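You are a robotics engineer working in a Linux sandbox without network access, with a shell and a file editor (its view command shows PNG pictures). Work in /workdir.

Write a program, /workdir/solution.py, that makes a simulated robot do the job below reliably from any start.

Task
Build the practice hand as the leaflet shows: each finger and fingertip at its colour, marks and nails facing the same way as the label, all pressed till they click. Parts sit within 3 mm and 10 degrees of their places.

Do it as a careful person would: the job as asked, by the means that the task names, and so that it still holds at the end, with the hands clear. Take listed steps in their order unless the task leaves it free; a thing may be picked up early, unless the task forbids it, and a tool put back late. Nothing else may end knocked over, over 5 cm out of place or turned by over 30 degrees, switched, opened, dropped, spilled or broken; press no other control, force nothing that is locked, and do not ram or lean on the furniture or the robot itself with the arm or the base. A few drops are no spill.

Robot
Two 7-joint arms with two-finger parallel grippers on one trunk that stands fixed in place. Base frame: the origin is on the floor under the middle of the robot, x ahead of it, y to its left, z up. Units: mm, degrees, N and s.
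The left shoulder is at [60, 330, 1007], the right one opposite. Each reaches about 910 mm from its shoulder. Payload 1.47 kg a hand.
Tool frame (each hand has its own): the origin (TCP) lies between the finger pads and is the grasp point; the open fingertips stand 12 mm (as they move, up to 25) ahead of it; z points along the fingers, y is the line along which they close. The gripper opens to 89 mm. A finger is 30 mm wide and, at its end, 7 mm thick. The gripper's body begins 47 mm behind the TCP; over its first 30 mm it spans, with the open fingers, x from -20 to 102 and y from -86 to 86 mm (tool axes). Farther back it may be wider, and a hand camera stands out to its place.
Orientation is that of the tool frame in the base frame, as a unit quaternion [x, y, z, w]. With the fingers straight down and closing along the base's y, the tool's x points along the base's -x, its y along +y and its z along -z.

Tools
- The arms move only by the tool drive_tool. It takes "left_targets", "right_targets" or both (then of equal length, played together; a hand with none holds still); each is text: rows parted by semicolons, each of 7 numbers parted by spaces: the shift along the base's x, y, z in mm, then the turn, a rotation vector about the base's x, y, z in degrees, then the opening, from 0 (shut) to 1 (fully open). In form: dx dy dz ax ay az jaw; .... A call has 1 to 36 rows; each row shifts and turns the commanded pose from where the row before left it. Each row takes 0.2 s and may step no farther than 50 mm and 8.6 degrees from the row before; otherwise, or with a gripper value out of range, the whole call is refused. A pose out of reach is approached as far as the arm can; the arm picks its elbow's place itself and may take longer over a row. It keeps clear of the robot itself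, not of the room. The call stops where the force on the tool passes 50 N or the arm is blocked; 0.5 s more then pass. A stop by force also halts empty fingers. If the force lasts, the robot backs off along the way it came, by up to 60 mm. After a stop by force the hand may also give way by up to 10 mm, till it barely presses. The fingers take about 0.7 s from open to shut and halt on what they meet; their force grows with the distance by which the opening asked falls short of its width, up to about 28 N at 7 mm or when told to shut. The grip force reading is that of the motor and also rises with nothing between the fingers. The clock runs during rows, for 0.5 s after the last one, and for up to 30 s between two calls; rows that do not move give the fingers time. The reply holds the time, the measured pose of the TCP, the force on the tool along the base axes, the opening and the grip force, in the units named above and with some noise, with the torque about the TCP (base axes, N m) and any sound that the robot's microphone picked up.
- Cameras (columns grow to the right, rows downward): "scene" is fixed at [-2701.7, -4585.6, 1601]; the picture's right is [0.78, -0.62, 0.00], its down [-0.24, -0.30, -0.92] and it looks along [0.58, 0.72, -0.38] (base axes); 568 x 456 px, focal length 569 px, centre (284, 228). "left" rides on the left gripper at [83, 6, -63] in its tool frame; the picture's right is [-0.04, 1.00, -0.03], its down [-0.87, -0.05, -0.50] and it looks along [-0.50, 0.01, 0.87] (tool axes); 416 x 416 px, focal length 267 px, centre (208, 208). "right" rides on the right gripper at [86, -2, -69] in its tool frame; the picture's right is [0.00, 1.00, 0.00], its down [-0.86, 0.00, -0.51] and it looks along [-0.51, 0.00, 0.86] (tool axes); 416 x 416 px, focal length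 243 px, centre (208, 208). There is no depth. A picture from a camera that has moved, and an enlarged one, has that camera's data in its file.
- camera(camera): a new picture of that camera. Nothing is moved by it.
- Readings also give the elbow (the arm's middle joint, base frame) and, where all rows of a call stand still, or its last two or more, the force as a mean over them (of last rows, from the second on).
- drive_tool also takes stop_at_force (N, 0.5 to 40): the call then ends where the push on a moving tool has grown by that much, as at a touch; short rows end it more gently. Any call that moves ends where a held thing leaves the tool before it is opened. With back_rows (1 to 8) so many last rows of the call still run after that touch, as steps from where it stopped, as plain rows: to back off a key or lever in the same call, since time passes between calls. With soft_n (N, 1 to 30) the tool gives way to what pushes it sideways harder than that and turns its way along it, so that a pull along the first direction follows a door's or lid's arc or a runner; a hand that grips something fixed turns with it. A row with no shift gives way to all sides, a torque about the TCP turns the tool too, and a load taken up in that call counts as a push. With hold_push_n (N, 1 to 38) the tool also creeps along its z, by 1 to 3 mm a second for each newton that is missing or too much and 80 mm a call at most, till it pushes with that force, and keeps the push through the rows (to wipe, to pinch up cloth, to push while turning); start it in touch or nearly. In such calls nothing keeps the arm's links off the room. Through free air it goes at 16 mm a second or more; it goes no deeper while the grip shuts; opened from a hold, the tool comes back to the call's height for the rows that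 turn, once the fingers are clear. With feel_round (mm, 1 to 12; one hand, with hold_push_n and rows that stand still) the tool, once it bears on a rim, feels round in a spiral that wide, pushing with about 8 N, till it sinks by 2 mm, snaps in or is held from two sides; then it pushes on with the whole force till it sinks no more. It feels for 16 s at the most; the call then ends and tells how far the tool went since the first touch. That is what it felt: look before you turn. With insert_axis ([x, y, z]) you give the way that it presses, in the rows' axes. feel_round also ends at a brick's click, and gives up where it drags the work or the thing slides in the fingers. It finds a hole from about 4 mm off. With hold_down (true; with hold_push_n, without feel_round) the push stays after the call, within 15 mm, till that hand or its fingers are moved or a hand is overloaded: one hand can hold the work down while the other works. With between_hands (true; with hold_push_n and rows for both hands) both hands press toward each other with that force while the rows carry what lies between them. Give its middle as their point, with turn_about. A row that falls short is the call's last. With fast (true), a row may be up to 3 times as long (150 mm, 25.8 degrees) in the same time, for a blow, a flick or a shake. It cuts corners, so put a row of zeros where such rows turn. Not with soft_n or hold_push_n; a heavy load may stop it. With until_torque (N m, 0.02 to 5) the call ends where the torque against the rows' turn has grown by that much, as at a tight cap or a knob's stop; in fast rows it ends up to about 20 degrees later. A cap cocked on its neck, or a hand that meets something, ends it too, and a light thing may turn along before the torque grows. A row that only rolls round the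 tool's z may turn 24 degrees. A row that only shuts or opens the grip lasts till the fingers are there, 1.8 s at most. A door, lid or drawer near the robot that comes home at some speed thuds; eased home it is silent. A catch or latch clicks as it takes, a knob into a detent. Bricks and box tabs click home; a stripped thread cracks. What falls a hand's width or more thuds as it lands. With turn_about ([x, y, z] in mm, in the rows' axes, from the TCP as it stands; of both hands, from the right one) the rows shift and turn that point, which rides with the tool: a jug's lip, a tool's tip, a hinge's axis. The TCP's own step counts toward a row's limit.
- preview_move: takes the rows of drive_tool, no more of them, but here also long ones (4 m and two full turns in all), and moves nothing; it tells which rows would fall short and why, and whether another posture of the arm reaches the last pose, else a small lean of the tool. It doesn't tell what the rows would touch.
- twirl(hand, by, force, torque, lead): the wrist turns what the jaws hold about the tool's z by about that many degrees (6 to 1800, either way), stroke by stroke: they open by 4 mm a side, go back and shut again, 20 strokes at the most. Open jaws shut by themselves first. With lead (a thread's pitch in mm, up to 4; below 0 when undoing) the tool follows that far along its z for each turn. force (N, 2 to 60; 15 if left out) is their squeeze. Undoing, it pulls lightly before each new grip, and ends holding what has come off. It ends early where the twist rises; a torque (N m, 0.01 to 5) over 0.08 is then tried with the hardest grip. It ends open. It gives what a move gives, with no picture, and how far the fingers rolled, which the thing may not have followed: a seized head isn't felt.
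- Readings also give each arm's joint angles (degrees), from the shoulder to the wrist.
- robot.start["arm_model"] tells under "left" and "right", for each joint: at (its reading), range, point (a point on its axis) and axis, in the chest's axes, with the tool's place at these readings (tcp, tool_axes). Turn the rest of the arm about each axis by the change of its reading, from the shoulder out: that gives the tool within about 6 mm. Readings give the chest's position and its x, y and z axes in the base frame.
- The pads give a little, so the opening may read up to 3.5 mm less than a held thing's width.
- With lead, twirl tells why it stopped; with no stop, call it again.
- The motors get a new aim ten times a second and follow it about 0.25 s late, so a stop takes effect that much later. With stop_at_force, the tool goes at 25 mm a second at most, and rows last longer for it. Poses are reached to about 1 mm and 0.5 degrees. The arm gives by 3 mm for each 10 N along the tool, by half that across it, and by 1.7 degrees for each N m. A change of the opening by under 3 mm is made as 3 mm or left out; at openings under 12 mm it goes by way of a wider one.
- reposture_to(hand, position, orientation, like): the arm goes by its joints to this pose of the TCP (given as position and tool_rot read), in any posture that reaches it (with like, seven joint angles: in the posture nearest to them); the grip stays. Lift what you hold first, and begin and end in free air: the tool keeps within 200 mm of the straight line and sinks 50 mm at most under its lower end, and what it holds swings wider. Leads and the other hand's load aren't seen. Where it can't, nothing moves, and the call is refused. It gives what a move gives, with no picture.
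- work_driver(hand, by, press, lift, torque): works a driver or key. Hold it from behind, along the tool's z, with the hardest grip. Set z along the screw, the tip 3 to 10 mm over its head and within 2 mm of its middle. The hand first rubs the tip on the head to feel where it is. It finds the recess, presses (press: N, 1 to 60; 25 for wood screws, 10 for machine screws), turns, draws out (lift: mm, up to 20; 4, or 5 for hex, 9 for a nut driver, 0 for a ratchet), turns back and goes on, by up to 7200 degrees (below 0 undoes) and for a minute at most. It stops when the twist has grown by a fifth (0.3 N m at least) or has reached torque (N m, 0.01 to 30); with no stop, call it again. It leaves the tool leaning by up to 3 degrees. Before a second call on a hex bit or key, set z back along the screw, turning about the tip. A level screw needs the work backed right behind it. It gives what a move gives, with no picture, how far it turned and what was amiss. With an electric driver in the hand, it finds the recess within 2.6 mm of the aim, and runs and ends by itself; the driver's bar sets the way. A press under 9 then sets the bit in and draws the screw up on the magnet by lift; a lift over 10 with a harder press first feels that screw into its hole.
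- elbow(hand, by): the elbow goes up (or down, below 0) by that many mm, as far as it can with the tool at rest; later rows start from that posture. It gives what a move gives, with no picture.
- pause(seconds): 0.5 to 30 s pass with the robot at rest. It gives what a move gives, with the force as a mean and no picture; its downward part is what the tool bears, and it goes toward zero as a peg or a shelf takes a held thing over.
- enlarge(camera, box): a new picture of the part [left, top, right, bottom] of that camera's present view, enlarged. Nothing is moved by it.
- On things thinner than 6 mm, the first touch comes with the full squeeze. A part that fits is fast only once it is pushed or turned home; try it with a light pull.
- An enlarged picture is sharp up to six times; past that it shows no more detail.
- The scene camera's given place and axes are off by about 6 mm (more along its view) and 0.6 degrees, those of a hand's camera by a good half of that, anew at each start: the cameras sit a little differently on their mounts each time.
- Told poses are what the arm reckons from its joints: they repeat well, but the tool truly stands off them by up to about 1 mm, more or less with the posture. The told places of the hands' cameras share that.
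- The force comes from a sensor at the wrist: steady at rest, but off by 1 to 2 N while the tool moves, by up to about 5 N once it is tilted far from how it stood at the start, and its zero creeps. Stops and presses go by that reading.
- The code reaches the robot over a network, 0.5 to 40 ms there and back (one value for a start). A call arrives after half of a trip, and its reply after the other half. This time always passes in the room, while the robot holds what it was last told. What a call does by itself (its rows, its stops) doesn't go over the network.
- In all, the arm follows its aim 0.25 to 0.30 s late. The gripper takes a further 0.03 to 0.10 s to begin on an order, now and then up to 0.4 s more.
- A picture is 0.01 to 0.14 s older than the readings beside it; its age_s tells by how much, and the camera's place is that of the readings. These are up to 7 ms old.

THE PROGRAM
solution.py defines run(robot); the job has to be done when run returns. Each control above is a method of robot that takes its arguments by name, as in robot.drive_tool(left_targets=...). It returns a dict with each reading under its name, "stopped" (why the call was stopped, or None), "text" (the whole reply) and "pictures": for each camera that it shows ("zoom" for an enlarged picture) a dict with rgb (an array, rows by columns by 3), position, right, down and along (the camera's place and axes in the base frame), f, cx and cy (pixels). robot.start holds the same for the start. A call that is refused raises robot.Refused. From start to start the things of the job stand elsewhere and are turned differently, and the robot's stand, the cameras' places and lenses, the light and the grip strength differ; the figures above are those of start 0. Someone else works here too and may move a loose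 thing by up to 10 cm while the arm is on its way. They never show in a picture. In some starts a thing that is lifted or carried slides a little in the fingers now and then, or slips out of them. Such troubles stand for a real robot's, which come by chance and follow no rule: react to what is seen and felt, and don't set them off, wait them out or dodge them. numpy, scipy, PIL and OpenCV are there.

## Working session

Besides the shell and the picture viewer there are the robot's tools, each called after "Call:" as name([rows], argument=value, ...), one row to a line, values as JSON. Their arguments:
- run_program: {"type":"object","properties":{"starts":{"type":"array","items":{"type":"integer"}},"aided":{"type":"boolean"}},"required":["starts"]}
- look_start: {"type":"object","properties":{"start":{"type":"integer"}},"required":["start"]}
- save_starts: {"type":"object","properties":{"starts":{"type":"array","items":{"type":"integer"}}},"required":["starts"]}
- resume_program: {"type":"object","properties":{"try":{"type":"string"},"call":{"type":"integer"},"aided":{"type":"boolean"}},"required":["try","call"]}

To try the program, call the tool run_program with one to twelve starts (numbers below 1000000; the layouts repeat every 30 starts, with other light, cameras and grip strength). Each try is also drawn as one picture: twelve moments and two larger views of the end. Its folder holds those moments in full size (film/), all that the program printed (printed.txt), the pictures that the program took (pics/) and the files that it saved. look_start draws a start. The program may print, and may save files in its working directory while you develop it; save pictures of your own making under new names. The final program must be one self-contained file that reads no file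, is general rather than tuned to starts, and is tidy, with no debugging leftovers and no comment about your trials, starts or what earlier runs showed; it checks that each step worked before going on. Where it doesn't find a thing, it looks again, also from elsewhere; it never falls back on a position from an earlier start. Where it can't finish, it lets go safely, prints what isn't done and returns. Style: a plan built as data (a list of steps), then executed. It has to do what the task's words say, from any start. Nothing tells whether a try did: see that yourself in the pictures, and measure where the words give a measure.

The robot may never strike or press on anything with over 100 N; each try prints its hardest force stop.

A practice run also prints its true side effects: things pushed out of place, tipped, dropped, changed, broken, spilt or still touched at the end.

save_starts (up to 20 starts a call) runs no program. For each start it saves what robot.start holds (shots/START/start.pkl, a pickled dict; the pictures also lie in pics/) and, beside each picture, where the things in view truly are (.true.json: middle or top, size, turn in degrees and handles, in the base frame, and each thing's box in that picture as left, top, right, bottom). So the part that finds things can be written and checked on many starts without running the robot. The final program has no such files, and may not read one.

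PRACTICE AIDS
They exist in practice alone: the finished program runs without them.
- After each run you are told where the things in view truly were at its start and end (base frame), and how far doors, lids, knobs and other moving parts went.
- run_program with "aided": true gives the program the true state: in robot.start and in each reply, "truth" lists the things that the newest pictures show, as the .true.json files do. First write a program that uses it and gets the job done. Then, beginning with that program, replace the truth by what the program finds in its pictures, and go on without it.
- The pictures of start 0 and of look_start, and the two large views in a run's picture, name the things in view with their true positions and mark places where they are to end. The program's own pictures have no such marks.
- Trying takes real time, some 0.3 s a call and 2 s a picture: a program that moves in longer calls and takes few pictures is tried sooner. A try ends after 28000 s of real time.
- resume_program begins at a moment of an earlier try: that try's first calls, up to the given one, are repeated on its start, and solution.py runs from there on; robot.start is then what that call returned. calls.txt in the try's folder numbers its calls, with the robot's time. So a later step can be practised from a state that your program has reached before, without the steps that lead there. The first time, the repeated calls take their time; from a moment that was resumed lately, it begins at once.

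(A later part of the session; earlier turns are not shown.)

```bash
cd /workdir; cat src/m_build.py
```

```text
# ---------------------------------------------------------------- taking, inserting and pressing

TRIES = 36


class Builder(Explorer):

    def __init__(self, robot):
        super().__init__(robot)
        self.stand_drawn_by, self.tried = np.zeros(3), []

    def fit_part(self, name):
        """Brings a part to its place and presses it home, coming back from setbacks."""
        part, self.tried = self.scene.things[name], []
        for _ in range(TRIES):
            try:
                (self.deliver if self.hold else self.take)(part)
                self.tried.append(self.goal)
            except Setback as setback:
                print(f'{name}: {setback}')
                self.tried.append(self.goal)
                self.recover()
            if part.fitted:
                return
        raise Lost(f'the {name} would not go home')

    def recover(self):
        """Gets the busy hand clear, and finds what has left its grip."""
        side, tool = self.busy, self.arms.tool(self.busy)
        self.arms.shift(side, 20 * UP, 5, stop_at_force=15)
        self.unwind(Room(self.scene.relief()))
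        try:
            self.check_hold()
        except Setback:
            part, self.scene.held, self.hold = self.scene.held, None, None
            self.hunt(part, tool[:3, 3])

    def take(self, part):
        arms, scene = self.arms, self.scene
        if part.pose is None:
            self.hunt(part, part.home[:3, 3])
        if part.kind == 'palm' and not part.upright:
            for thing in part.base, part:
                self.hunt(thing, thing.middle)
        side, grip, room = self.line_up(part)
        T = part.pose @ grip.pose
        arms.set_jaw(side, room.widest(T, grip.width))
        self.lower_round(side, T, grip, room)
        if not 0.6 * grip.width < arms.set_jaw(side, 0) < grip.width + 6:
            arms.set_jaw(side, room.widest(T, grip.width))
            raise Setback('the grip missed it')
        scene.held, self.hold = part, Hold(side, Grip(invert(part.pose) @ arms.tool(side), arms.opening(side)))
        self.measure(self.look_at_load(), sag=0.6)
        self.hold.slack = 8 if part.lying else 1
        at_home = np.all(np.less(apart(part.pose, part.home), (part.depth / 3, 10)))
        if at_home and self.press(arms.clicks) or arms.shift(side, 15 * UP, 4, stop_at_force=14) and at_home:
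            self.let_go(part.home)
            part.fitted = True
        else:
            arms.shift(side, 25 * UP, 10)
            self.check_hold()

    def line_up(self, part):
        """Hovers over the part till a fresh look bears out the chosen grip."""
        arms, scene, sightings, least = self.arms, self.scene, 0, CONFIRMED
        for _ in range(7):
            route = Route(scene, part, self.tried)
            if not route.exists():
                self.make_way(part)
                raise Setback('there was no room to take it')
            side, grip = route.first_grip({side: arms.tool(side) for side in SIDES})
            T = part.pose @ grip.pose
            top = place(part.pose, part.hull)[:, 2].max() - point(T, 25 * UP)[2]
            hover = within_reach(side, shifted(T, (top + 20 + part.shape.radius / 2) * UP))
            there = side == self.busy and max(apart(arms.tool(side), hover)) < 25
            if not (there and sightings):
                self.travel(side, hover, route.room.widest(hover, grip.width, 40))
            if sightings > (0 if there else 2):
                arms.slide(side, hover, 5, stop_at_force=6)
                return side, grip, route.room
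            sightings += 1
            if not scene.confirm(part, [self.look(side, around(part.middle, part.shape.radius + 22))], least):
                sightings, least = 0, least / 2
                self.hunt(part, part.middle)
        raise Setback('it does not keep still')

    def lower_round(self, side, T, grip, room):
        """Lowers the open pads round a part. Where they are to end just over the ground, they feel for it."""
        arms = self.arms
        gap = room.headroom(T, grip.width, grip.width + 5) + (finger_reach(arms.jaw[side]) - finger_reach(grip.width)) * T[2, 2]
        touch = self.feel_down(side, T, beyond=gap + 2.5 if gap < 4 else 0)
        if touch is not None and touch + gap > 4:
            arms.shift(side, 20 * UP, 5)
            self.review(T[:3, 3])
            self.goal = T
            raise Setback('the pads met something on their way down')
        arms.slide(side, T if touch is None else shifted(T, (touch + gap) * UP), 2, still=1)

    def feel_down(self, side, T, beyond, slow=6):
        """Lowers the tool to that pose and so far beyond. Tells how high over the pose it touched, if it did."""
        arms, start = self.arms, self.arms.commanded(side)
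        heights = np.minimum([30, slow, -beyond], start[2, 3] - T[2, 3])
        stops = [start, *shifted(T, heights[:, None] * UP)]
        if arms.drive(side, [P for A, B, step in zip(stops, stops[1:], (5, 5, 1.5)) for P in glide(side, A, B, step)], stop_at_force=3.5):
            return arms.tool(side)[2, 3] - T[2, 3]

    def look_at_load(self, *more):
        side = self.hold.side
        return self.look(side, np.vstack([place(self.arms.tool(side), self.load(side) * 1.2), *more]))

    def measure(self, view, sag=4):
        """Notes how the held part sits in the pads. One view hardly tells a sag from a shift, so the likely sag is given."""
        scene, hold, expected = self.scene, self.hold, view.load[0].pose
        pivot = point(expected, point(hold.grip.pose, 12 * UP) * UP)
        swung = pose(pivot, turn(np.r_[-130:-20:10, 30:140:10][:, None] * view.tool[:3, 1])) @ shifted(expected, -pivot)
        T, score = scene.settle(scene.held, expected, [view], scene.covers(scene.held, [view]), (sag, hold.slack, 1, 8, 8, 4),
                                axes(view.tool[:3, 1], UP), trust=0.025, rivals=swung)
        if score > (0.12 if max(apart(T, expected)) < 12 else 0.25):
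            hold.grip, view.load[0].pose = replace(hold.grip, pose=invert(T) @ view.tool), T

    def deliver(self, part):
        """Takes the held part to its next stop."""
        scene, clicks = self.scene, self.arms.clicks
        kind, stop = Route(scene, part, self.tried).next_stop(self.hold.side, self.hold.grip)
        if kind is None:
            return self.lay_aside()
        if kind in ('start', 'spot'):
            return self.set_down(stop)
        base = part.base if kind == 'home' else scene.things[kind]
        seat = invert(base.pose) @ stop
        self.insert(base, seat, force=10 if kind == 'home' else 6)
        if kind != 'home':
            self.let_go(base.pose @ seat)
            return scene.confirm(part, self.look_around(part.middle, part.shape.radius + 30, 2))
        clicked = self.press(clicks)
        self.let_go(part.home)
        part.fitted = clicked
        if not clicked:
            raise Setback('it did not click')

    def set_down(self, stop):
        side, planned = self.hold.side, self.hold.grip.pose
        self.travel(side, shifted(stop @ planned, 30 * UP))
        self.measure(self.look_at_load())
        if max(apart(planned, self.hold.grip.pose)) > 8:
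            raise Setback('it has shifted in the grip')
        for _ in range(2):
            touch = self.feel_down(side, stop @ self.hold.grip.pose, beyond=8, slow=10) or 0
            self.check_hold()
            if touch < 4:
                break
        if touch > 12:
            self.scene.note_clutter(stop[:3, 3])
            raise Setback('its place is taken')
        self.let_go(stop)

    def lay_aside(self):
        """Lets the held part down onto a free spot, however it sits in the pads."""
        scene, side = self.scene, self.hold.side
        spots = free_spots(scene, Room(scene.relief()), 30)
        spot = min(spots or [scene.held.middle], key=lambda spot: max(norm(spot - SHOULDER[side]), 700))
        T = spun(bearing(spot - SHOULDER[side]), spot + max(finger_reach(0), self.load(side)[:, 2].max()) * UP) @ pose(R=TOOL_DOWN)
        self.travel(side, shifted(T, 60 * UP))
        self.feel_down(side, T, beyond=25, slow=30)
        self.let_go(self.arms.tool(side) @ invert(self.hold.grip.pose))

    def insert(self, base, seat, force):
        """Puts the held part into a seat on the base, with no more than that force."""
        arms, scene, hold, part = self.arms, self.scene, self.hold, self.scene.held
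        side, clicks = hold.side, arms.clicks
        # Held by its wrist, the palm fills most of the camera's view.
        blind = part.kind == 'palm' and not part.upright

        def tool_at(height, spin=0):
            return shifted(base.pose @ seat @ spun(spin) @ hold.grip.pose, height * UP)

        def look_at_base():
            view = self.look(side, around(point(base.pose, seat[:3, 3]), 110))
            return view, scene.confirm(scene.whole(base), [view], CONFIRMED - 0.05)

        planned = tool_at(0)
        self.travel(side, tool_at(part.depth + (20 if blind else 60)))
        afar, seen = look_at_base()
        if blind and (not seen or max(apart(planned, tool_at(0))) > 6):
            self.set_down(part.pose)
            raise Setback(f'the {base.name} is not where it was')
        if not seen:
            self.hunt(scene.whole(base), base.middle)
        if max(apart(planned, tool_at(0))) > 8:
            raise Setback(f'the {base.name} has moved')
        self.travel(side, tool_at(part.depth + 14))
        near = self.look_at_load(around(point(base.pose, seat[:3, 3]), 30 if part.round else 65))
        self.measure(near)
        if not blind:
            scene.refine(base, [near, afar])
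        if max(apart(planned, tool_at(0))) > 10:
            raise Setback('it has shifted in the grip')
        spin = (0, 0, 5, -5)[hold.misses % 4]
        arms.slide(side, tool_at(part.depth + 5, spin), 3, stop_at_force=6)
        self.feel_down(side, tool_at(0, spin), beyond=2, slow=30)
        inside = np.clip(arms.tool(side)[2, 3] - (3 if part.round else 9), tool_at(min(0.72 * part.depth, 10))[2, 3], tool_at(part.depth)[2, 3])
        if arms.tool(side)[2, 3] < tool_at(0.55 * part.depth)[2, 3] or self.ease_in(inside, force):
            return
        arms.drive(side, hold_push_n=force, feel_round=4, insert_axis=DOWNWARD)
        sunk = self.ease_in(inside, force)
        look_at_base()
        if arms.clicks == clicks and (not sunk or norm((arms.tool(side) - tool_at(0))[:2, 3]) > 5 + hold.slack / 2):
            hold.misses += 1
            arms.shift(side, part.depth * UP, 3)
            raise Setback('it would not go in')

    def ease_in(self, height, force):
        """Pushes down and gives way sideways. Tells whether the tool gets below that height."""
        self.check_hold()
        self.arms.bear_down(self.hold.side, force, soft=1)
        self.check_hold()
        return self.arms.tool(self.hold.side)[2, 3] < height

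    def press(self, clicks):
        """Presses harder and harder till the part clicks, or slides in the pads. Tells whether it has clicked."""
        arms, side = self.arms, self.hold.side
        lowest = (self.scene.held.home @ self.hold.grip.pose)[2, 3] - 4
        for force in (16, 25, 32, 38):
            self.check_hold()
            if arms.clicks == clicks and arms.tool(side)[2, 3] > lowest:
                arms.bear_down(side, force, soft=2)
        return arms.clicks > clicks

    def let_go(self, T):
        """Leaves the held part at that pose, and draws the hand clear of it."""
        arms, scene, part, side = self.arms, self.scene, self.scene.held, self.hold.side
        tool = arms.tool(side)
        arms.set_jaw(side, Room(scene.relief()).widest(tool, self.hold.grip.width))
        part.pose, scene.held, self.hold = T, None, None
        top = place(T, part.hull)[:, 2].max() - point(tool, 25 * UP)[2]
        arms.shift(side, (top + 15) * UP if part.round else -50 * tool[:3, 2], 10, still=1)

    def push(self, stroke):
        """Pushes a thing along the table, and tells how far it went."""
        arms, scene, side, thing, before = self.arms, self.scene, stroke.side, stroke.thing, stroke.thing.middle
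        self.travel(side, shifted(stroke.start, 35 * UP), opening=0)
        touch = self.feel_down(side, stroke.start, beyond=0)
        if touch is None or touch < 3:
            # The arm gives under the load, so a second go makes up for what the first fell short.
            any(arms.slide(side, shifted(stroke.end, (0 if touch is None else touch + 1) * UP), 2.5, stop_at_force=22) for _ in range(2))
            scene.put(thing, shifted(thing.pose, stroke.by + (arms.tool(side) - stroke.end)[:3, 3] * [1, 1, 0]))
            arms.shift(side, -18 * unit(stroke.by), 4, stop_at_force=10)
        arms.shift(side, 30 * UP, 5, stop_at_force=10)
        self.hunt(scene.whole(thing), thing.middle)
        return thing.middle - before

    def make_way(self, part):
        """Where no grip takes the part home: looks afresh, then pushes the stand or something else to a better place."""
        scene = self.scene

        def helps(stroke):
            thing = part if stroke.thing.flat else stroke.thing
            before, thing.pose = thing.pose, shifted(thing.pose, stroke.by)
            exists, thing.pose = Route(scene, part).exists(), before
            return exists

        def overhang(shifts):
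            distance = norm((scene.things['stand'].middle + shifts - part.middle)[:, :2])
            return np.maximum([120 - distance, 2 * (norm(self.stand_drawn_by + shifts) - 60)], 0).sum(0)

        self.review(part.middle)
        self.hunt(part, part.middle)
        route = Route(scene, part)
        if route.exists():
            return
        if np.isinf(route.put[1]).all():
            self.draw_stand_near(self.spare_reach(np.zeros((1, 3)))[0] + 15)
        elif strokes := list(islice(push_strokes(scene, loosening_pushes(scene, part)), 8)):
            self.push(next(filter(helps, strokes), strokes[0]))
        else:
            self.shift_stand(overhang)

    def shift_stand(self, fault):
        """Pushes the stand as long as a shift lessens the fault, which is given as a function of shifts."""
        stand = self.scene.things['stand']
        for _ in range(4):
            shifts = np.vstack([np.zeros(3), free_shifts(self.scene, stand, 44)])
            faults = fault(shifts)
            pushes = [(stand, shifts[k]) for k in np.argsort(faults + norm(shifts) / 4) if faults[k] < faults[0] - 7]
            if not (stroke := next(push_strokes(self.scene, pushes[:40]), None)):
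                return
            self.stand_drawn_by += self.push(stroke)

    def spare_reach(self, shifts):
        """How much reach is left over the farthest fingertip's place, for each of these shifts of the stand."""
        # Beside the fingers, the tool has to stand off the thumb and cannot lean back.
        tops = place(self.scene.things['palm'].home, [SOCKETS[colour] + (FINGER_LENGTH[colour] + 45) * UP - 14 * EX * (colour == 'red')
                                                      for colour in COLOURS])
        tools = pose(tops + shifts[:, None], TOOL_DOWN)
        return np.max([posture(side, tools).spare for side in SIDES], 0).reshape(len(shifts), -1).min(1)

    def draw_stand_near(self, least_spare=5):
        """Pushes the stand toward the robot: a little for ease, and further only to have that much reach to spare."""
        def fault(shifts):
            spare, drawn = self.spare_reach(shifts), norm(self.stand_drawn_by + shifts)
            return np.maximum([15 - spare, 6 * (least_spare - spare), 2 * (drawn - 38)], 0).sum(0)

        self.shift_stand(fault)

    def put_stand_back(self):
        self.shift_stand(lambda shifts: np.maximum(norm(self.stand_drawn_by + shifts) - 36, 0))

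    def inspect(self):
        """Looks at the finished hand from three sides."""
        scene = self.scene
        hand = scene.whole(scene.things['stand'])
        views = self.look_around(hand.middle, 130, 3, tilt=45)
        scene.confirm(hand, views)
        for part in scene.members(hand)[1:]:
            T, score = scene.settle(part, part.home, views, scene.covers(part, views), trust=0.05)
            distance, angle = apart(T, part.home)
            if score < FAINT or distance > 4 or angle > 60:
                print(f'The {part.name} clicked, but it does not look right in its place.')

    def withdraw(self):
        """Puts down what is still held, and takes the hands clear."""
        if self.hold:
            with suppress(Setback, Lost):
                self.lay_aside()
        if self.busy:
            with suppress(Setback, Lost):
                self.travel(self.busy, PARKED[self.busy])


# ---------------------------------------------------------------- the job

ORDER = ('teal', 'yellow', 'red', 'pink', 'purple')
PLAN = [
    ('survey',),
    ('find_parts',),
    ('draw_stand_near',),
    ('fit_part', 'palm'),
    *(('fit_part', f'{colour} finger') for colour in ORDER),
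    *(('fit_part', f'{colour} tip') for colour in ORDER),
    ('put_stand_back',),
    ('inspect',),
]


def run(robot):
    builder = Builder(robot)
    for number, (step, *arguments) in enumerate(PLAN):
        try:
            getattr(builder, step)(*arguments)
        except (Lost, Setback, robot.Refused) as trouble:
            print(f'Stopped: {trouble}. Not done:', ', '.join(' '.join(step).replace('_', ' ') for step in PLAN[number:]))
            break
    builder.withdraw()
```

```bash
cd /workdir; cat src/l_look.py src/h_scene.py
```

```text
# ---------------------------------------------------------------- getting about and looking

ROUGH_TABLE, MOST_KNOCKS = 760, 3
PARKED = {side: pose((330, 420 * np.sign(SHOULDER[side][1]), 1120), TOOL_DOWN) for side in SIDES}
# Views over all that the arms reach: x and y looked at, distance, bearing and tilt of the look, yaw of the tool.
LOOKOUTS = {'left': [(660, 40, 440, -45, 18, 45), (620, 200, 440, -100, 12, -95),
                     (680, 330, 450, 60, 20, 0), (660, 400, 440, 0, 10, 70)],
            'right': [(660, -300, 350, 60, 18, 0), (680, -130, 350, -60, 18, 75),
                      (660, -20, 350, 45, 18, -60), (640, -220, 350, 0, 5, -30)]}


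@dataclass
class Hold:
    """A part in a hand, how far it may have slid across its axis, and how often it has failed to go in."""
    side: str
    grip: Grip
    slack: float = 1
    misses: int = 0


def around(centre, radius):
    return centre + radius * unit(lattice(*[(-1, 0, 1)] * 3))


class Explorer:
    """Moves one arm at a time clear of everything, and keeps the scene up to date."""

    def __init__(self, robot):
        self.arms = Arms(robot)
        self.scene = self.hold = self.busy = self.goal = None
        self.white = {}

    def survey(self):
        arms, views = self.arms, []
        for side in SIDES:
            arms.jaw[side] = FULL_OPENING
            arms.shift(side, (PARKED[side] - arms.tool(side))[2, 3] * UP, 40)
            arms.reposture(side, PARKED[side], posture(side, PARKED[side]).joints[0])
            arms.slide(side, PARKED[side], 40)
        for side in SIDES:
            own = []
            for x, y, *look in LOOKOUTS[side]:
                arms.slide(side, within_reach(side, arms.aimed(side, np.array([x, y, ROUGH_TABLE]), *look)), 40)
                own.append(arms.picture(side))
            arms.slide(side, PARKED[side], 40)
            self.white[side] = table_colour(own, ROUGH_TABLE)
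            views += [classified(view, self.white[side], ROUGH_TABLE) for view in own]
        arms.correction, table = calibrate(views, ROUGH_TABLE)
        self.scene = Scene(table)
        self.scene.take_in(views)

    def load(self, side):
        """Points on what that hand holds, in the tool's frame."""
        if self.hold and self.hold.side == side:
            return place(invert(self.hold.grip.pose), self.scene.held.shape.corners[::7, 0])
        return np.zeros((1, 3))

    def bulk(self, side, opening=None):
        """The openings between which the hand moves if it is to take on that one, and its load."""
        now = self.arms.opening(side)
        return sorted([now, now if opening is None else opening]), self.load(side)

    def travel(self, side, goal, opening=None, room=None):
        """Takes the tool over everything to that pose, once the other arm is out of the way. The pads move only up there."""
        arms, room = self.arms, room or Room(self.scene.relief())
        if self.busy == OTHER[side]:
            self.travel(self.busy, PARKED[self.busy], room=room)
        self.busy = side
        self.goal = goal = within_reach(side, goal)
        if np.any(np.greater(apart(arms.tool(side), goal), (90, 15))):
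            self.unwind(room)
        start, (openings, load) = arms.tool(side), self.bulk(side, opening)
        way, stopped = [start], None
        if norm((goal - start)[:2, 3]) > 10 or apart(start, goal)[1] > 10 or np.ptp(openings) > 3:
            way = max((room.way(side, [start, *vias, goal], openings, load) for vias in ([], [drawn_in(side, start), drawn_in(side, goal)])),
                      key=lambda way: min(posture(side, way).ease().min(), -3))
        over_start, over_goal = (shifted(end, (over - end)[2, 3] * UP) for end, over in ((start, way[0]), (goal, way[-1])))
        if over_start[2, 3] > start[2, 3] + 2:
            stopped = arms.slide(side, over_start, 20, still=0)
        if not stopped:
            if np.ptp(openings) > 3:
                arms.set_jaw(side, opening)
            across = [T for A, B in zip([way[0], *way], way) for T in glide(side, A, B, 30)]
            stopped = arms.drive(side, [*across, way[-1], *glide(side, over_goal, goal, 10)])
        if arms.knocks > MOST_KNOCKS:
            raise Lost('the arm keeps meeting things that the cameras did not show')
        self.check_hold()
        if stopped or max(apart(arms.tool(side), goal)) > 12:
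            raise Setback(f'the {side} arm did not get there ({stopped})')

    def unwind(self, room):
        """Where the busy arm is wound up: takes it into its usual posture, by the first of some ways that is clear."""
        arms, side = self.arms, self.busy
        if not arms.wound_up(side):
            return
        if (lack := 30 - room.spare(side, arms.tool(side)[None], *self.bulk(side))[0]) > 5:
            arms.shift(side, lack * UP, 15)
        share, joints = np.linspace(0, 1, 25)[1:, None], arms.joints(side)
        ends = posture(side, within_reach(side, shifted(drawn_in(side, arms.tool(side)), lattice([0], [0], (0, 80, 160, 260))))).joints
        ways = [joints + share * (end - joints) + np.sin(np.pi * share) * bow * np.eye(7)[1] for bow in (0, -15, 15, -30, 30) for end in ends]
        way = max(ways, key=lambda way: np.minimum(room.spare(side, tool_poses(side, way), *self.bulk(side)), 20).sum())
        legs = np.array([leg[-1] for leg in np.array_split(way, abs(way[-1] - joints).max() // 50 + 1)])
        all(arms.reposture(side, T, leg) for T, leg in zip(tool_poses(side, legs), legs))

    def check_hold(self):
        if self.hold and self.arms.opening(self.hold.side) < self.hold.grip.width - 6:
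            raise Setback(f'the {self.scene.held.name} is no longer in the grip')

    def look(self, side, points):
        view = classified(self.arms.picture(side, points), self.white[side], self.scene.table)
        if self.hold:
            view.load = [replace(self.scene.held, pose=view.tool @ invert(self.hold.grip.pose))]
        return view

    def look_around(self, centre, radius, count, tilt=27):
        """Views of a place from several sides."""
        side = min(SIDES, key=lambda side: norm(centre - SHOULDER[side]) - 60 * (side == self.busy))
        if self.hold:
            side = self.hold.side
        azimuth, yaw, distance = lattice(range(0, 360, 20), range(0, 360, 20), (280, 360, 440)).T
        tools, room = self.arms.aimed(side, centre, distance[:, None], azimuth, tilt, yaw), Room(self.scene.relief())
        eyes = point(tools, self.arms.mount[side][:3, 3])
        sights = eyes[:, None] + (centre - eyes)[:, None] * np.linspace(0, 0.6, 25)[:, None]
        clear = np.min([posture(side, tools).ease(), room.headroom(tools, FULL_OPENING, FULL_OPENING, 11) - 25,
                        room.arm_headroom(side, tools), room.clearance(tools, self.load(side), 14) - 20], 0)
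        if clear.max() < -15:
            raise Setback('there is no room to look there')
        cost = 10 * np.maximum(-np.minimum(clear, room.above(sights, 14)), 0) + np.where(clear < -15, np.inf, 0)
        cost, views = cost + norm(lean_and_yaw(tools)[0]) + distance / 3 + RANDOM.uniform(0, 8, len(tools)), []
        for _ in range(count):
            k = np.argmin(cost + abs(twist(side, tools) - twist(side, self.arms.tool(side))) / 5)
            self.travel(side, tools[k], None if self.hold else FULL_OPENING, room)
            views.append(self.look(side, around(centre, radius)))
            cost += 2 * np.maximum(100 - abs((azimuth - azimuth[k] + 180) % 360 - 180), 0)
        return views

    def review(self, centre):
        """Looks afresh at all that lies around a point."""
        scene, views = self.scene, self.look_around(centre, 170, 4)
        for thing in scene.known():
            if (thing.flat or not thing.fitted) and norm((thing.middle - centre)[:2]) < (170 if thing.flat else 90):
                scene.locate(scene.whole(thing), views, thing.middle)
        for view in views:
            scene.carve(view)

    def hunt(self, thing, centre):
        """Looks for a thing around a point, once more after a look at its neighbours, and then all over the table."""
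        scene, centre = self.scene, np.append(centre[:2], self.scene.table)
        spots = zone_grid(150, scene.table).reshape(-1, 3)
        for count, spot in enumerate([centre, centre, *sorted(spots[scene.at_hand(spots)], key=lambda spot: norm(spot - centre))]):
            with suppress(Setback):
                if count == 1:
                    self.review(centre)
                if scene.locate(thing, self.look_around(spot, 110 + thing.shape.radius, 3), spot):
                    return
        raise Lost(f'the {thing.name} is nowhere to be seen')

    def find_parts(self):
        scene = self.scene
        rack = scene.things['rack']
        for thing in rack, scene.things['stand'], scene.things['palm']:
            if thing.pose is None:
                self.hunt(thing, np.append(ZONE.mean(0), scene.table))
        views = [view for x in (-105, 105) for view in self.look_around(point(rack.pose, (x, 0, 0)), 155, 3)]
        parts = [thing for thing in scene.things.values() if thing.round]
        for part in parts + parts:
            scene.find(part, views)
        scene.confirm(rack, views)
        for part in parts:
            if part.pose is None:
                with suppress(Lost):
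                    self.hunt(part, rack.middle)


# ---------------------------------------------------------------- what is where

FOUND, CONFIRMED, FAINT = 0.4, 0.3, 0.17
CLUTTER_STEP, CLUTTER_TALL, CLUTTER_TOP = 5, 200, 280


def cells(points):
    """Row and column of each point in the zone's maps of square millimetres."""
    at = np.clip(points[..., :2] - ZONE[0] + 0.5, 0, ZONE[1] - ZONE[0] - 1).astype(int)
    return at[..., 0], at[..., 1]


def disc(radius):
    return (norm(lattice(*[range(-int(radius), int(radius) + 1)] * 2)) <= radius).reshape(-1, 2 * int(radius) + 1).astype(np.uint8)


def heights_of(triangles, floor):
    """A map of the zone with the height of whatever is uppermost."""
    heights, tops = np.full((ZONE[1] - ZONE[0]).astype(int), floor, np.float32), triangles[..., 2].max(1)
    corners = np.rint(16 * (triangles[..., :2] - ZONE[0])[..., ::-1]).astype(np.int32, order='C')
    for k in np.argsort(tops):
        cv2.fillConvexPoly(heights, corners[k], max(float(tops[k]), floor), shift=4)
    return heights


class Scene:
    """The table, the known things on it, and the height of all else that stands there."""

    def __init__(self, table):
        self.table, self.things = table, kit()
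        self.grid = zone_grid(CLUTTER_STEP, 0)
        self.clutter = np.full(self.grid.shape[:2], CLUTTER_TOP, np.float32)
        self.bare = np.zeros(self.grid.shape[:2])
        self.inland = self.held = None

    def known(self, but=()):
        return [thing for thing in self.things.values() if thing.pose is not None and thing not in (*but, self.held)]

    def whole(self, thing):
        """This thing and all that it is fitted to, as one."""
        if not thing.fitted:
            return thing
        stand = self.things['stand']
        return replace(stand, shape=Shape([(material, place(invert(stand.pose) @ part.pose, triangles))
                                           for part in self.members(stand) for material, triangles in part.shape.patches]))

    def members(self, thing):
        return [other for other in self.things.values() if other.fitted] if thing.kind == 'stand' else [thing]

    def put(self, thing, T):
        self.things[thing.name].pose = T
        for part in self.members(thing)[1:]:
            part.pose = part.home

    def ground(self, points):
        """The height of the table, a board or the stand's foot under these points."""
        height = np.full(points.shape[:-1], self.table)
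        for thing in self.known():
            if thing.kind == 'board':
                local = (points - thing.pose[:3, 3]) @ thing.pose[:3, :2]
                height[np.all(abs(local) < thing.shape.high[:2], -1)] = self.table + BOARD_THICKNESS
            elif thing.kind == 'stand':
                height[norm((points - thing.pose[:3, 3])[..., :2]) < FOOT_RADIUS - 2] = self.table + FOOT_HEIGHT
        return height

    def at_hand(self, points, near=None):
        """Whether these points lie over the open part of the table that the arms reach, and near that point if one is given."""
        built_up = cv2.morphologyEx(self.clutter, cv2.MORPH_OPEN, disc(7))[tuple(k // CLUTTER_STEP for k in cells(points))] > CLUTTER_TALL
        return ~built_up & (self.inland[cells(points)] > -25) & (reach_to(points) < 840) & (near is None or norm((points - near)[..., :2]) < 135)

    def gap(self, thing, poses):
        points = place(poses, thing.hull)
        return (points[..., 2] - (self.table if thing.flat else self.ground(points))).min(-1)

    def depths(self, view, things):
        layers = [render(view, thing.shape, thing.pose)[1] + 5 * (thing.kind == 'board')
                  for thing in things if view.glimpses(thing.middle, thing.shape.radius)]
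        return np.min(layers + [np.full(view.size[::-1], NOTHING)], 0)

    def cover(self, view, but):
        """For each pixel, how deep the nearest of the gripper's fingers and the other things lies."""
        hand = render(view, boxes_shape(finger_boxes(view.opening)), view.tool)[1]
        others = self.known(but) + ([] if self.held in but else view.load)
        return np.minimum(cv2.erode(hand, disc(view.f / 160)), self.depths(view, others))

    def covers(self, thing, views):
        return [self.cover(view, self.members(thing)) for view in views]

    def settle(self, thing, T, views, covers, leeway=None, frame=np.eye(3), trust=0, rivals=()):
        """The best pose near T, and its score. The more T is trusted, the better a farther or turned pose has to be."""
        leeway = leeway or ((12, 12, 1, 0.1, 0.1, 10) if thing.flat else (8, 8, 2, 15, 15, 20))
        wide = 3 + thing.shape.radius / 18
        narrow = (wide / 3, 1.2, 0.7)
        fits = [fit(thing.shape, T, views, covers, leeway, frame, reaches) for reaches in (narrow, (wide, wide, wide / 2, *narrow))]
        if thing.round or not trust:
            turned = fits[1][0] @ spun(range(30, 360, 30) if thing.round else [180])
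            rivals = sorted([*turned, *rivals], key=lambda T: -agreement(thing, T, views, covers))
            fits += [fit(thing.shape, rival, views, covers, leeway, frame, (wide / 2, *narrow))
                     for rival in rivals[:1 if len(views) > 1 else 6]]
        scores = np.array([(agreement(thing, T, views, covers) + support) / 2 for T, support in fits])
        best = np.argmax(scores - trust * np.minimum(np.arange(len(fits)), 2))
        return fits[best][0], scores[best]

    def search(self, thing, views, near=None):
        """The likeliest pose of a resting thing in these views, anywhere or near a point, and its score."""
        solids = [other for other in self.known(self.members(thing)) if not other.flat]
        covers = self.covers(thing, views)
        free = [cover * (self.depths(view, solids) >= NOTHING) for view, cover in zip(views, covers)]

        def worth(poses):
            total, most = evidence(thing.shape, poses, views, free)
            astray = 0.3 * np.log1p((self.gap(thing, poses) / 15)**2) + ~self.at_hand(point(poses, thing.shape.middle), near)
            return total / (most + 1.5 * thing.shape.radius**2) - astray

        poses, found = guesses(thing, views, free, self, near), [(None, -1)]
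        poses = climb(thing, poses, worth) if len(poses) else poses
        while len(poses) and len(found) < 5 and (len(found) == 1 or worth(poses[:1])[0] > 0.1):
            middles = point(poses, thing.shape.middle)
            showing = [k for k, view in enumerate(views) if view.glimpses(middles[0], thing.shape.radius)]
            found.append(self.settle(thing, poses[0], [views[k] for k in showing], [covers[k] for k in showing]))
            poses = poses[norm(place(poses, thing.hull) - place(poses[0], thing.hull)).mean(1) > 0.3 * thing.shape.radius]
        return max(found, key=lambda pair: pair[1])

    def accept(self, thing, T, score, least):
        if score > least:
            self.put(thing, T)
            outline = cv2.dilate(heights_of(place(T, thing.shape.corners), 0), disc(12))
            self.clutter[(outline[::CLUTTER_STEP, ::CLUTTER_STEP] > 0) & (self.clutter < CLUTTER_TALL)] = 0
        return score > least

    def find(self, thing, views, near=None):
        """Notes where these views show the thing, and tells whether they do."""
        return self.accept(thing, *self.search(thing, views, near), CONFIRMED if thing.flat else FOUND)

    def confirm(self, thing, views, least=CONFIRMED):
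        """Refines the thing's pose, and tells whether it is still about where it was."""
        return self.accept(thing, *self.settle(thing, thing.pose, views, self.covers(thing, views), trust=0.015), least)

    def locate(self, thing, views, near):
        """Tells whether these views show the thing: plainly where it was, or near that point, or else faintly where it was."""
        if thing.pose is None:
            return self.find(thing, views, near)
        return self.confirm(thing, views, FOUND) or self.find(thing, views, near) or thing.round and self.confirm(thing, views, FAINT)

    def refine(self, base, views):
        """Refines the pose of a base that has not moved: first as a part of the whole, and then by itself."""
        whole = self.whole(base)
        self.put(whole, fit(whole.shape, self.things[whole.name].pose, views, self.covers(whole, views), (3, 3, 1, 0.3, 0.3, 3),
                            reaches=(2.5, 1.5, 0.9, 0.6))[0])
        if not base.flat:
            base.pose = fit(base.shape, base.pose, views[:1], self.covers(base, views[:1]), (0.6, 0.6, 0.4, 0.5, 0.5, 1.5),
                            reaches=(1.5, 0.9, 0.6), slip=1e-4)[0]

    def take_in(self, views):
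        """Finds the table's edge, the big things and the clutter in the first, wide views."""
        for view in views:
            self.carve(view)
        self.find_table_edge()
        for name in 'rack', 'stand':
            self.find(self.things[name], views)
        if self.find(self.things['palm'], views):
            self.find(self.things['palm board'], views, self.things['palm'].middle)
        for view in views:
            self.carve(view)

    def note_clutter(self, centre):
        here = norm((self.grid - centre)[..., :2]) < 15
        self.clutter[here] = np.maximum(self.clutter[here], 30)

    def carve(self, view):
        """Clears the clutter map wherever the view looks through to the table or to a known thing."""
        pixels = lattice(*map(range, view.size)).reshape(*view.size, 2).swapaxes(0, 1)
        depth = (view.on_level(pixels, self.table) - view.eye) @ view.camera[:3, 2]
        hand = self.cover(view, self.known()) < NOTHING
        bare = cv2.blur(view.share[..., MATERIALS.index('table')], window(view, self.table, 7).shape) > 150
        plain = bare & ~hand
        for thing in self.known():
            face, near = render(view, thing.shape, thing.pose)
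            front = (face >= 0) & (near < depth)
            plain[front], bare[front], depth[front] = True, False, near[front]
        plain = cv2.morphologyEx(plain.astype(np.uint8), cv2.MORPH_CLOSE, window(view, self.table, 7))
        # Fine print is speckled too, but only in narrow patches.
        plain &= cv2.dilate(cv2.erode(plain, window(view, self.table, 32)), window(view, self.table, 70))
        depth = np.where((plain > 0) & ~hand, depth, 0).astype(np.float32)
        for height in range(0, CLUTTER_TOP, 8):
            points = self.grid + (self.table + height) * UP
            ahead = (points - view.eye) @ view.camera[:3, 2]
            clear = (ahead > 20) & (sample(depth, view.project(points)) > ahead - 8)
            self.clutter[clear] = np.minimum(self.clutter[clear], height)
        self.bare += sample(np.where(bare, 1, plain - 1.0).astype(np.float32) * ~hand, view.project(self.grid + self.table * UP))

    def find_table_edge(self):
        """Notes, for each place in the zone, how far it lies behind the table's front edge."""
        votes, best = np.sign(self.bare).ravel(), []
        for direction in heading(np.arange(-40.0, 41)):
            along = self.grid.reshape(-1, 3) @ direction
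            order = np.argsort(-along)
            behind = np.cumsum(np.where(votes > 0, 1, 0.4 * votes)[order])
            best.append((behind.max(), along[order][behind.argmax()], direction))
        _, edge, direction = max(best, key=lambda entry: entry[0])
        self.inland = (zone_grid(1, 0) @ direction - edge).astype(np.float32)
        self.clutter[self.grid @ direction < edge + 12] = 0

    def relief(self, but=()):
        """A map of the height of everything on the table, but for those things."""
        things = self.known(but)
        triangles = [place(thing.pose, thing.shape.corners) for thing in things]
        triangles += [place(thing.pose, PALM_POST.corners) for thing in things if thing.name == 'palm board']
        heights = heights_of(np.concatenate(triangles), self.table)
        clutter = cv2.morphologyEx(cv2.medianBlur(self.clutter, 3), cv2.MORPH_CLOSE, disc(2.5))
        clutter = cv2.resize(clutter, heights.shape[::-1], interpolation=cv2.INTER_NEAREST)
        return np.maximum(heights, self.table + clutter, dtype=np.float32)
```

```bash
cd /workdir; cat dev/wrap.py dev/lg.sh dev/lr.sh dev/mk.sh; cat runs/038_start79/printed.txt | head -40; ls runs/038_start79 | head -20
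```

```text
# ================= DEV WRAPPER
import pickle, time, traceback, os, resource
_print=print; _seen=set()
def print(*a,**k):
    if 'file' in k or str(a) not in _seen: _print(*a,**k)
    if 'file' not in k: _seen.add(str(a))
np.set_printoptions(precision=1,suppress=True,linewidth=200)
Arms.force=lambda s,side: np.array(s.reading[side+'_wrist_force'])
_L=open('log.txt','w'); _TR=open('trace.txt','w'); _B=[None]; _N=[0,0]
def log(*a): print('%5.0f c%d'%(_B[0].arms.reading['t'],_N[1]),*a,file=_L,flush=True)
def _p(T): return 'None' if T is None else '%s z%s yaw%.0f'%(T[:3,3],(T[:3,2]*100).round().astype(int),bearing(T[:3,0]))
def _d(A,B): D=invert(A)@B; return 'd%s r%s'%(D[:3,3],rotvec(D[:3,:3]))
def _wrap(cls,name,after=None,before=None):
    f=getattr(cls,name)
    def g(self,*a,**k):
        b=before(self,*a,**k) if before else None
        r=f(self,*a,**k)
        if after: after(self,r,b,*a,**k)
        return r
    g.__name__=name; setattr(cls,name,g)
class _Count:
    def __init__(s,r): s.r=r; s.start=r.start; s.Refused=r.Refused
    def __getattr__(s,n):
        def g(**k):
            try: r=getattr(s.r,n)(**k)
            except s.Refused as e: log('   REFUSED',n,str(e)[:200],np.round(k.get('like',0))); raise
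            _N[1]+=1
            h=[l for l in r['text'].splitlines() if 'heard' in l or 'reach' in l]
            if h: log('   !',str(h)[:200])
            if n in('drive_tool','reposture_to'):
                sd='left' if 'left_targets' in k or k.get('hand')=='left' else 'right'
                print(_N[1],n[:5],sd,r[sd+'_position'],np.round(r[sd+'_joint angles']).astype(int),r[sd+'_wrist_force'],r[sd+'_opening'],file=_TR,flush=True)
            if n=='reposture_to' and _N[1]>8: log('   REPOSTURE',np.round(k['like']).astype(int),'got',np.round(r[sd+'_joint angles']).astype(int),r[sd+'_position'],r['stopped'] or '')
            if n=='enlarge': _T.clear(); _T.update({t['name']:t for t in (r.get('truth') or []) if isinstance(t,dict) and 'name' in t})
            if n=='drive_tool' and r['stopped'] and k.get('stop_at_force')!=3.5: log('   STOP',k.get('stop_at_force'),r['stopped'][:150])
            return r
        return g
_T={}
_TN={'rack':'pink parts board','stand':'practice hand stand','palm':'plastic palm','red finger':'plastic thumb','yellow finger':'plastic index finger','teal finger':'plastic long finger','purple finger':'plastic ring finger','pink finger':'plastic little finger',**{c+' tip':c+' fingertip' for c in COLOURS}}
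def _err(th,T):
    t=_T.get(_TN.get(th.name))
    try: return '' if t is None or T is None or th.kind=='stand' else 'err%s'%(point(T,th.shape.middle)-t['centre']).round().astype(int)
    except Exception: return ''
def _init(self,r,b,robot): _B[0]=self; self.arms.robot=_Count(robot)
_wrap(Explorer,'__init__',_init)
def _state():
    B=_B[0]; S=B.scene
    return dict(table=S.table,things={n:(t.pose,t.fitted) for n,t in S.things.items()},held=S.held and S.held.name,hold=B.hold and (B.hold.side,B.hold.grip.pose,B.hold.grip.width),
        clutter=S.clutter.astype(np.int16),inland=(S.inland[0,0],S.inland[100,0],S.inland[0,100]),white=B.white,correction=B.arms.correction,mount=B.arms.mount,busy=B.busy,call=_N[1],jaw=B.arms.jaw,
        lens={s:(v.f,v.centre) for s,v in B.arms.lens.items()})
def _pic(self,v,b,*a):
    _N[0]+=1; v.n=_N[0]
    d=dict(side=v.side,tool=v.tool,opening=v.opening,pic=dict(rgb=v.rgb,f=v.f,cx=v.centre[0]+.5,cy=v.centre[1]+.5,position=v.told[:3,3],along=v.told[:3,2],right=v.told[:3,0]))
    d['truth']=dict(_T)
    if _B[0].scene: d['state']=_state()
    pickle.dump(d,open('v%03d.pkl'%v.n,'wb'))
_wrap(Arms,'picture',_pic)
_wrap(Scene,'accept',lambda s,r,b,th,T,q,l: log('  see v%d'%_N[0],th.name,'%.2f'%q,'' if r else 'REJECTED',_d(b,T) if b is not None and T is not None else _p(T),_err(th,T)),lambda s,th,T,q,l: th.pose)
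_wrap(Scene,'settle',lambda s,r,b,th,T,*a,**k: th is s.held and log('  inhand v%d %.2f'%(_N[0],r[1]),_d(T,r[0]),_err(th,r[0])))
_wrap(Scene,'refine',lambda s,r,b,base,v: log('  refine',base.name,_d(b,base.pose)),lambda s,base,v: base.pose)
def _lean(T): return 'lean %.0f'%norm(lean_and_yaw(T)[0])
_wrap(Route,'first_grip',lambda s,r,b,*a: log(' grip',r[0],'w%.0f'%r[1].width,_lean(s.stops[0]@r[1].pose),'twist %.0f'%twist(r[0],s.stops[0]@r[1].pose),'padend',point(r[1].pose,25*UP),'total %.1f'%(s.take[0]+s.onward).min()))
_wrap(Route,'next_stop',lambda s,r,b,side,g,*a: log(' next',r[0],_p(r[1]),_lean(r[1]@g.pose),'twist %.0f'%twist(side,r[1]@g.pose),'cam','low' if (r[1]@g.pose)[2,0]<0 else 'high'))
_wrap(Builder,'feel_down',lambda s,r,b,side,T,**k: log('  feel',None if r is None else round(r,1),k,'off',(s.arms.tool(side)-T)[:3,3],'F',s.arms.force(side)))
_wrap(Arms,'set_jaw',lambda s,r,b,side,o: log('  jaw %.0f -> %.1f'%(o,r),'F',s.force(side)))
_wrap(Arms,'drive',lambda s,r,b,side,*a,**k: ('hold_push_n' in k or r and 'stop_at_force' not in k) and log('  push',k.get('hold_push_n'),r or '','moved',(s.tool(side)-b)[:3,3],'%.1fdeg'%apart(b,s.tool(side))[1],'F',s.force(side),'op',s.opening(side)),lambda s,side,*a,**k: s.tool(side))
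_wrap(Explorer,'hunt',None,lambda s,th,c: log(' HUNT',th.name,c))
_wrap(Builder,'fit_part',lambda s,r,b,n: log('DONE',n),lambda s,n: (log('PART',n),pickle.dump(_state(),open('s_%s.pkl'%n.replace(' ','_'),'wb'))))
_wrap(Builder,'push',lambda s,r,b,k: log(' PUSHED',k.thing.name,k.by,r))
_wrap(Setback,'__init__',lambda s,r,b,m: log('SETBACK',m))
_run=run
def run(robot):
    t=time.time()
    try: _run(robot)
    except Exception: print(traceback.format_exc()[-900:])
    print('real %.0fs cpu %.0fs %.0fMB'%(time.time()-t,time.process_time(),resource.getrusage(0).ru_maxrss/1e3))
#!/bin/bash
# lg.sh run part
d=$(ls -d /workdir/runs/*$1 | tail -1)
sed -n "/PART $2/,/DONE $2/p" $d/log.txt | grep -v "jaw [1-9]" | sed 's/; the commanded pose.*measured one//; s/stopped in row [0-9]* ([a-z]* hand): //; s/{.beyond[^}]*}//; s/  */ /g; s/\[ /[/g' | awk '{k=$3 $4 $5 $7; if($3=="grip" && k==p) next; if($3=="grip") p=k; if($3=="next") p=""; print}' | cut -d' ' -f2- | cut -c1-170
#!/bin/bash
# lr.sh run from to  (line numbers)
d=$(ls -d /workdir/runs/*$1 | tail -1)
sed -n "$2,$3p" $d/log.txt | grep -v "jaw [1-9]" | sed 's/; the commanded pose.*//; s/(the readings are from after the stop)//; s/{.beyond[^}]*}//; s/  */ /g; s/\[ /[/g' | sed 's/^ *[0-9]* //' | cut -c1-160
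#!/bin/bash
cd /workdir; cat src/*.py dev/wrap.py "$@" > solution.py; python3 -m pyflakes solution.py 2>/dev/null | head; python3 -c "import ast;ast.parse(open('/workdir/solution.py').read())"
Stopped: the rack is nowhere to be seen. Not done: fit part teal finger, fit part yellow finger, fit part red finger, fit part pink finger, fit part purple finger, fit part teal tip, fit part yellow tip, fit part red tip, fit part pink tip, fit part purple tip, put stand back, inspect
real 1262s cpu 135s 249MB
calls.txt
film
film.png
log.txt
pics
printed.txt
s_palm.pkl
s_teal_finger.pkl
solution.py
trace.txt
v001.pkl
v002.pkl
v003.pkl
v004.pkl
v005.pkl
v006.pkl
v007.pkl
v008.pkl
v009.pkl
v010.pkl
```

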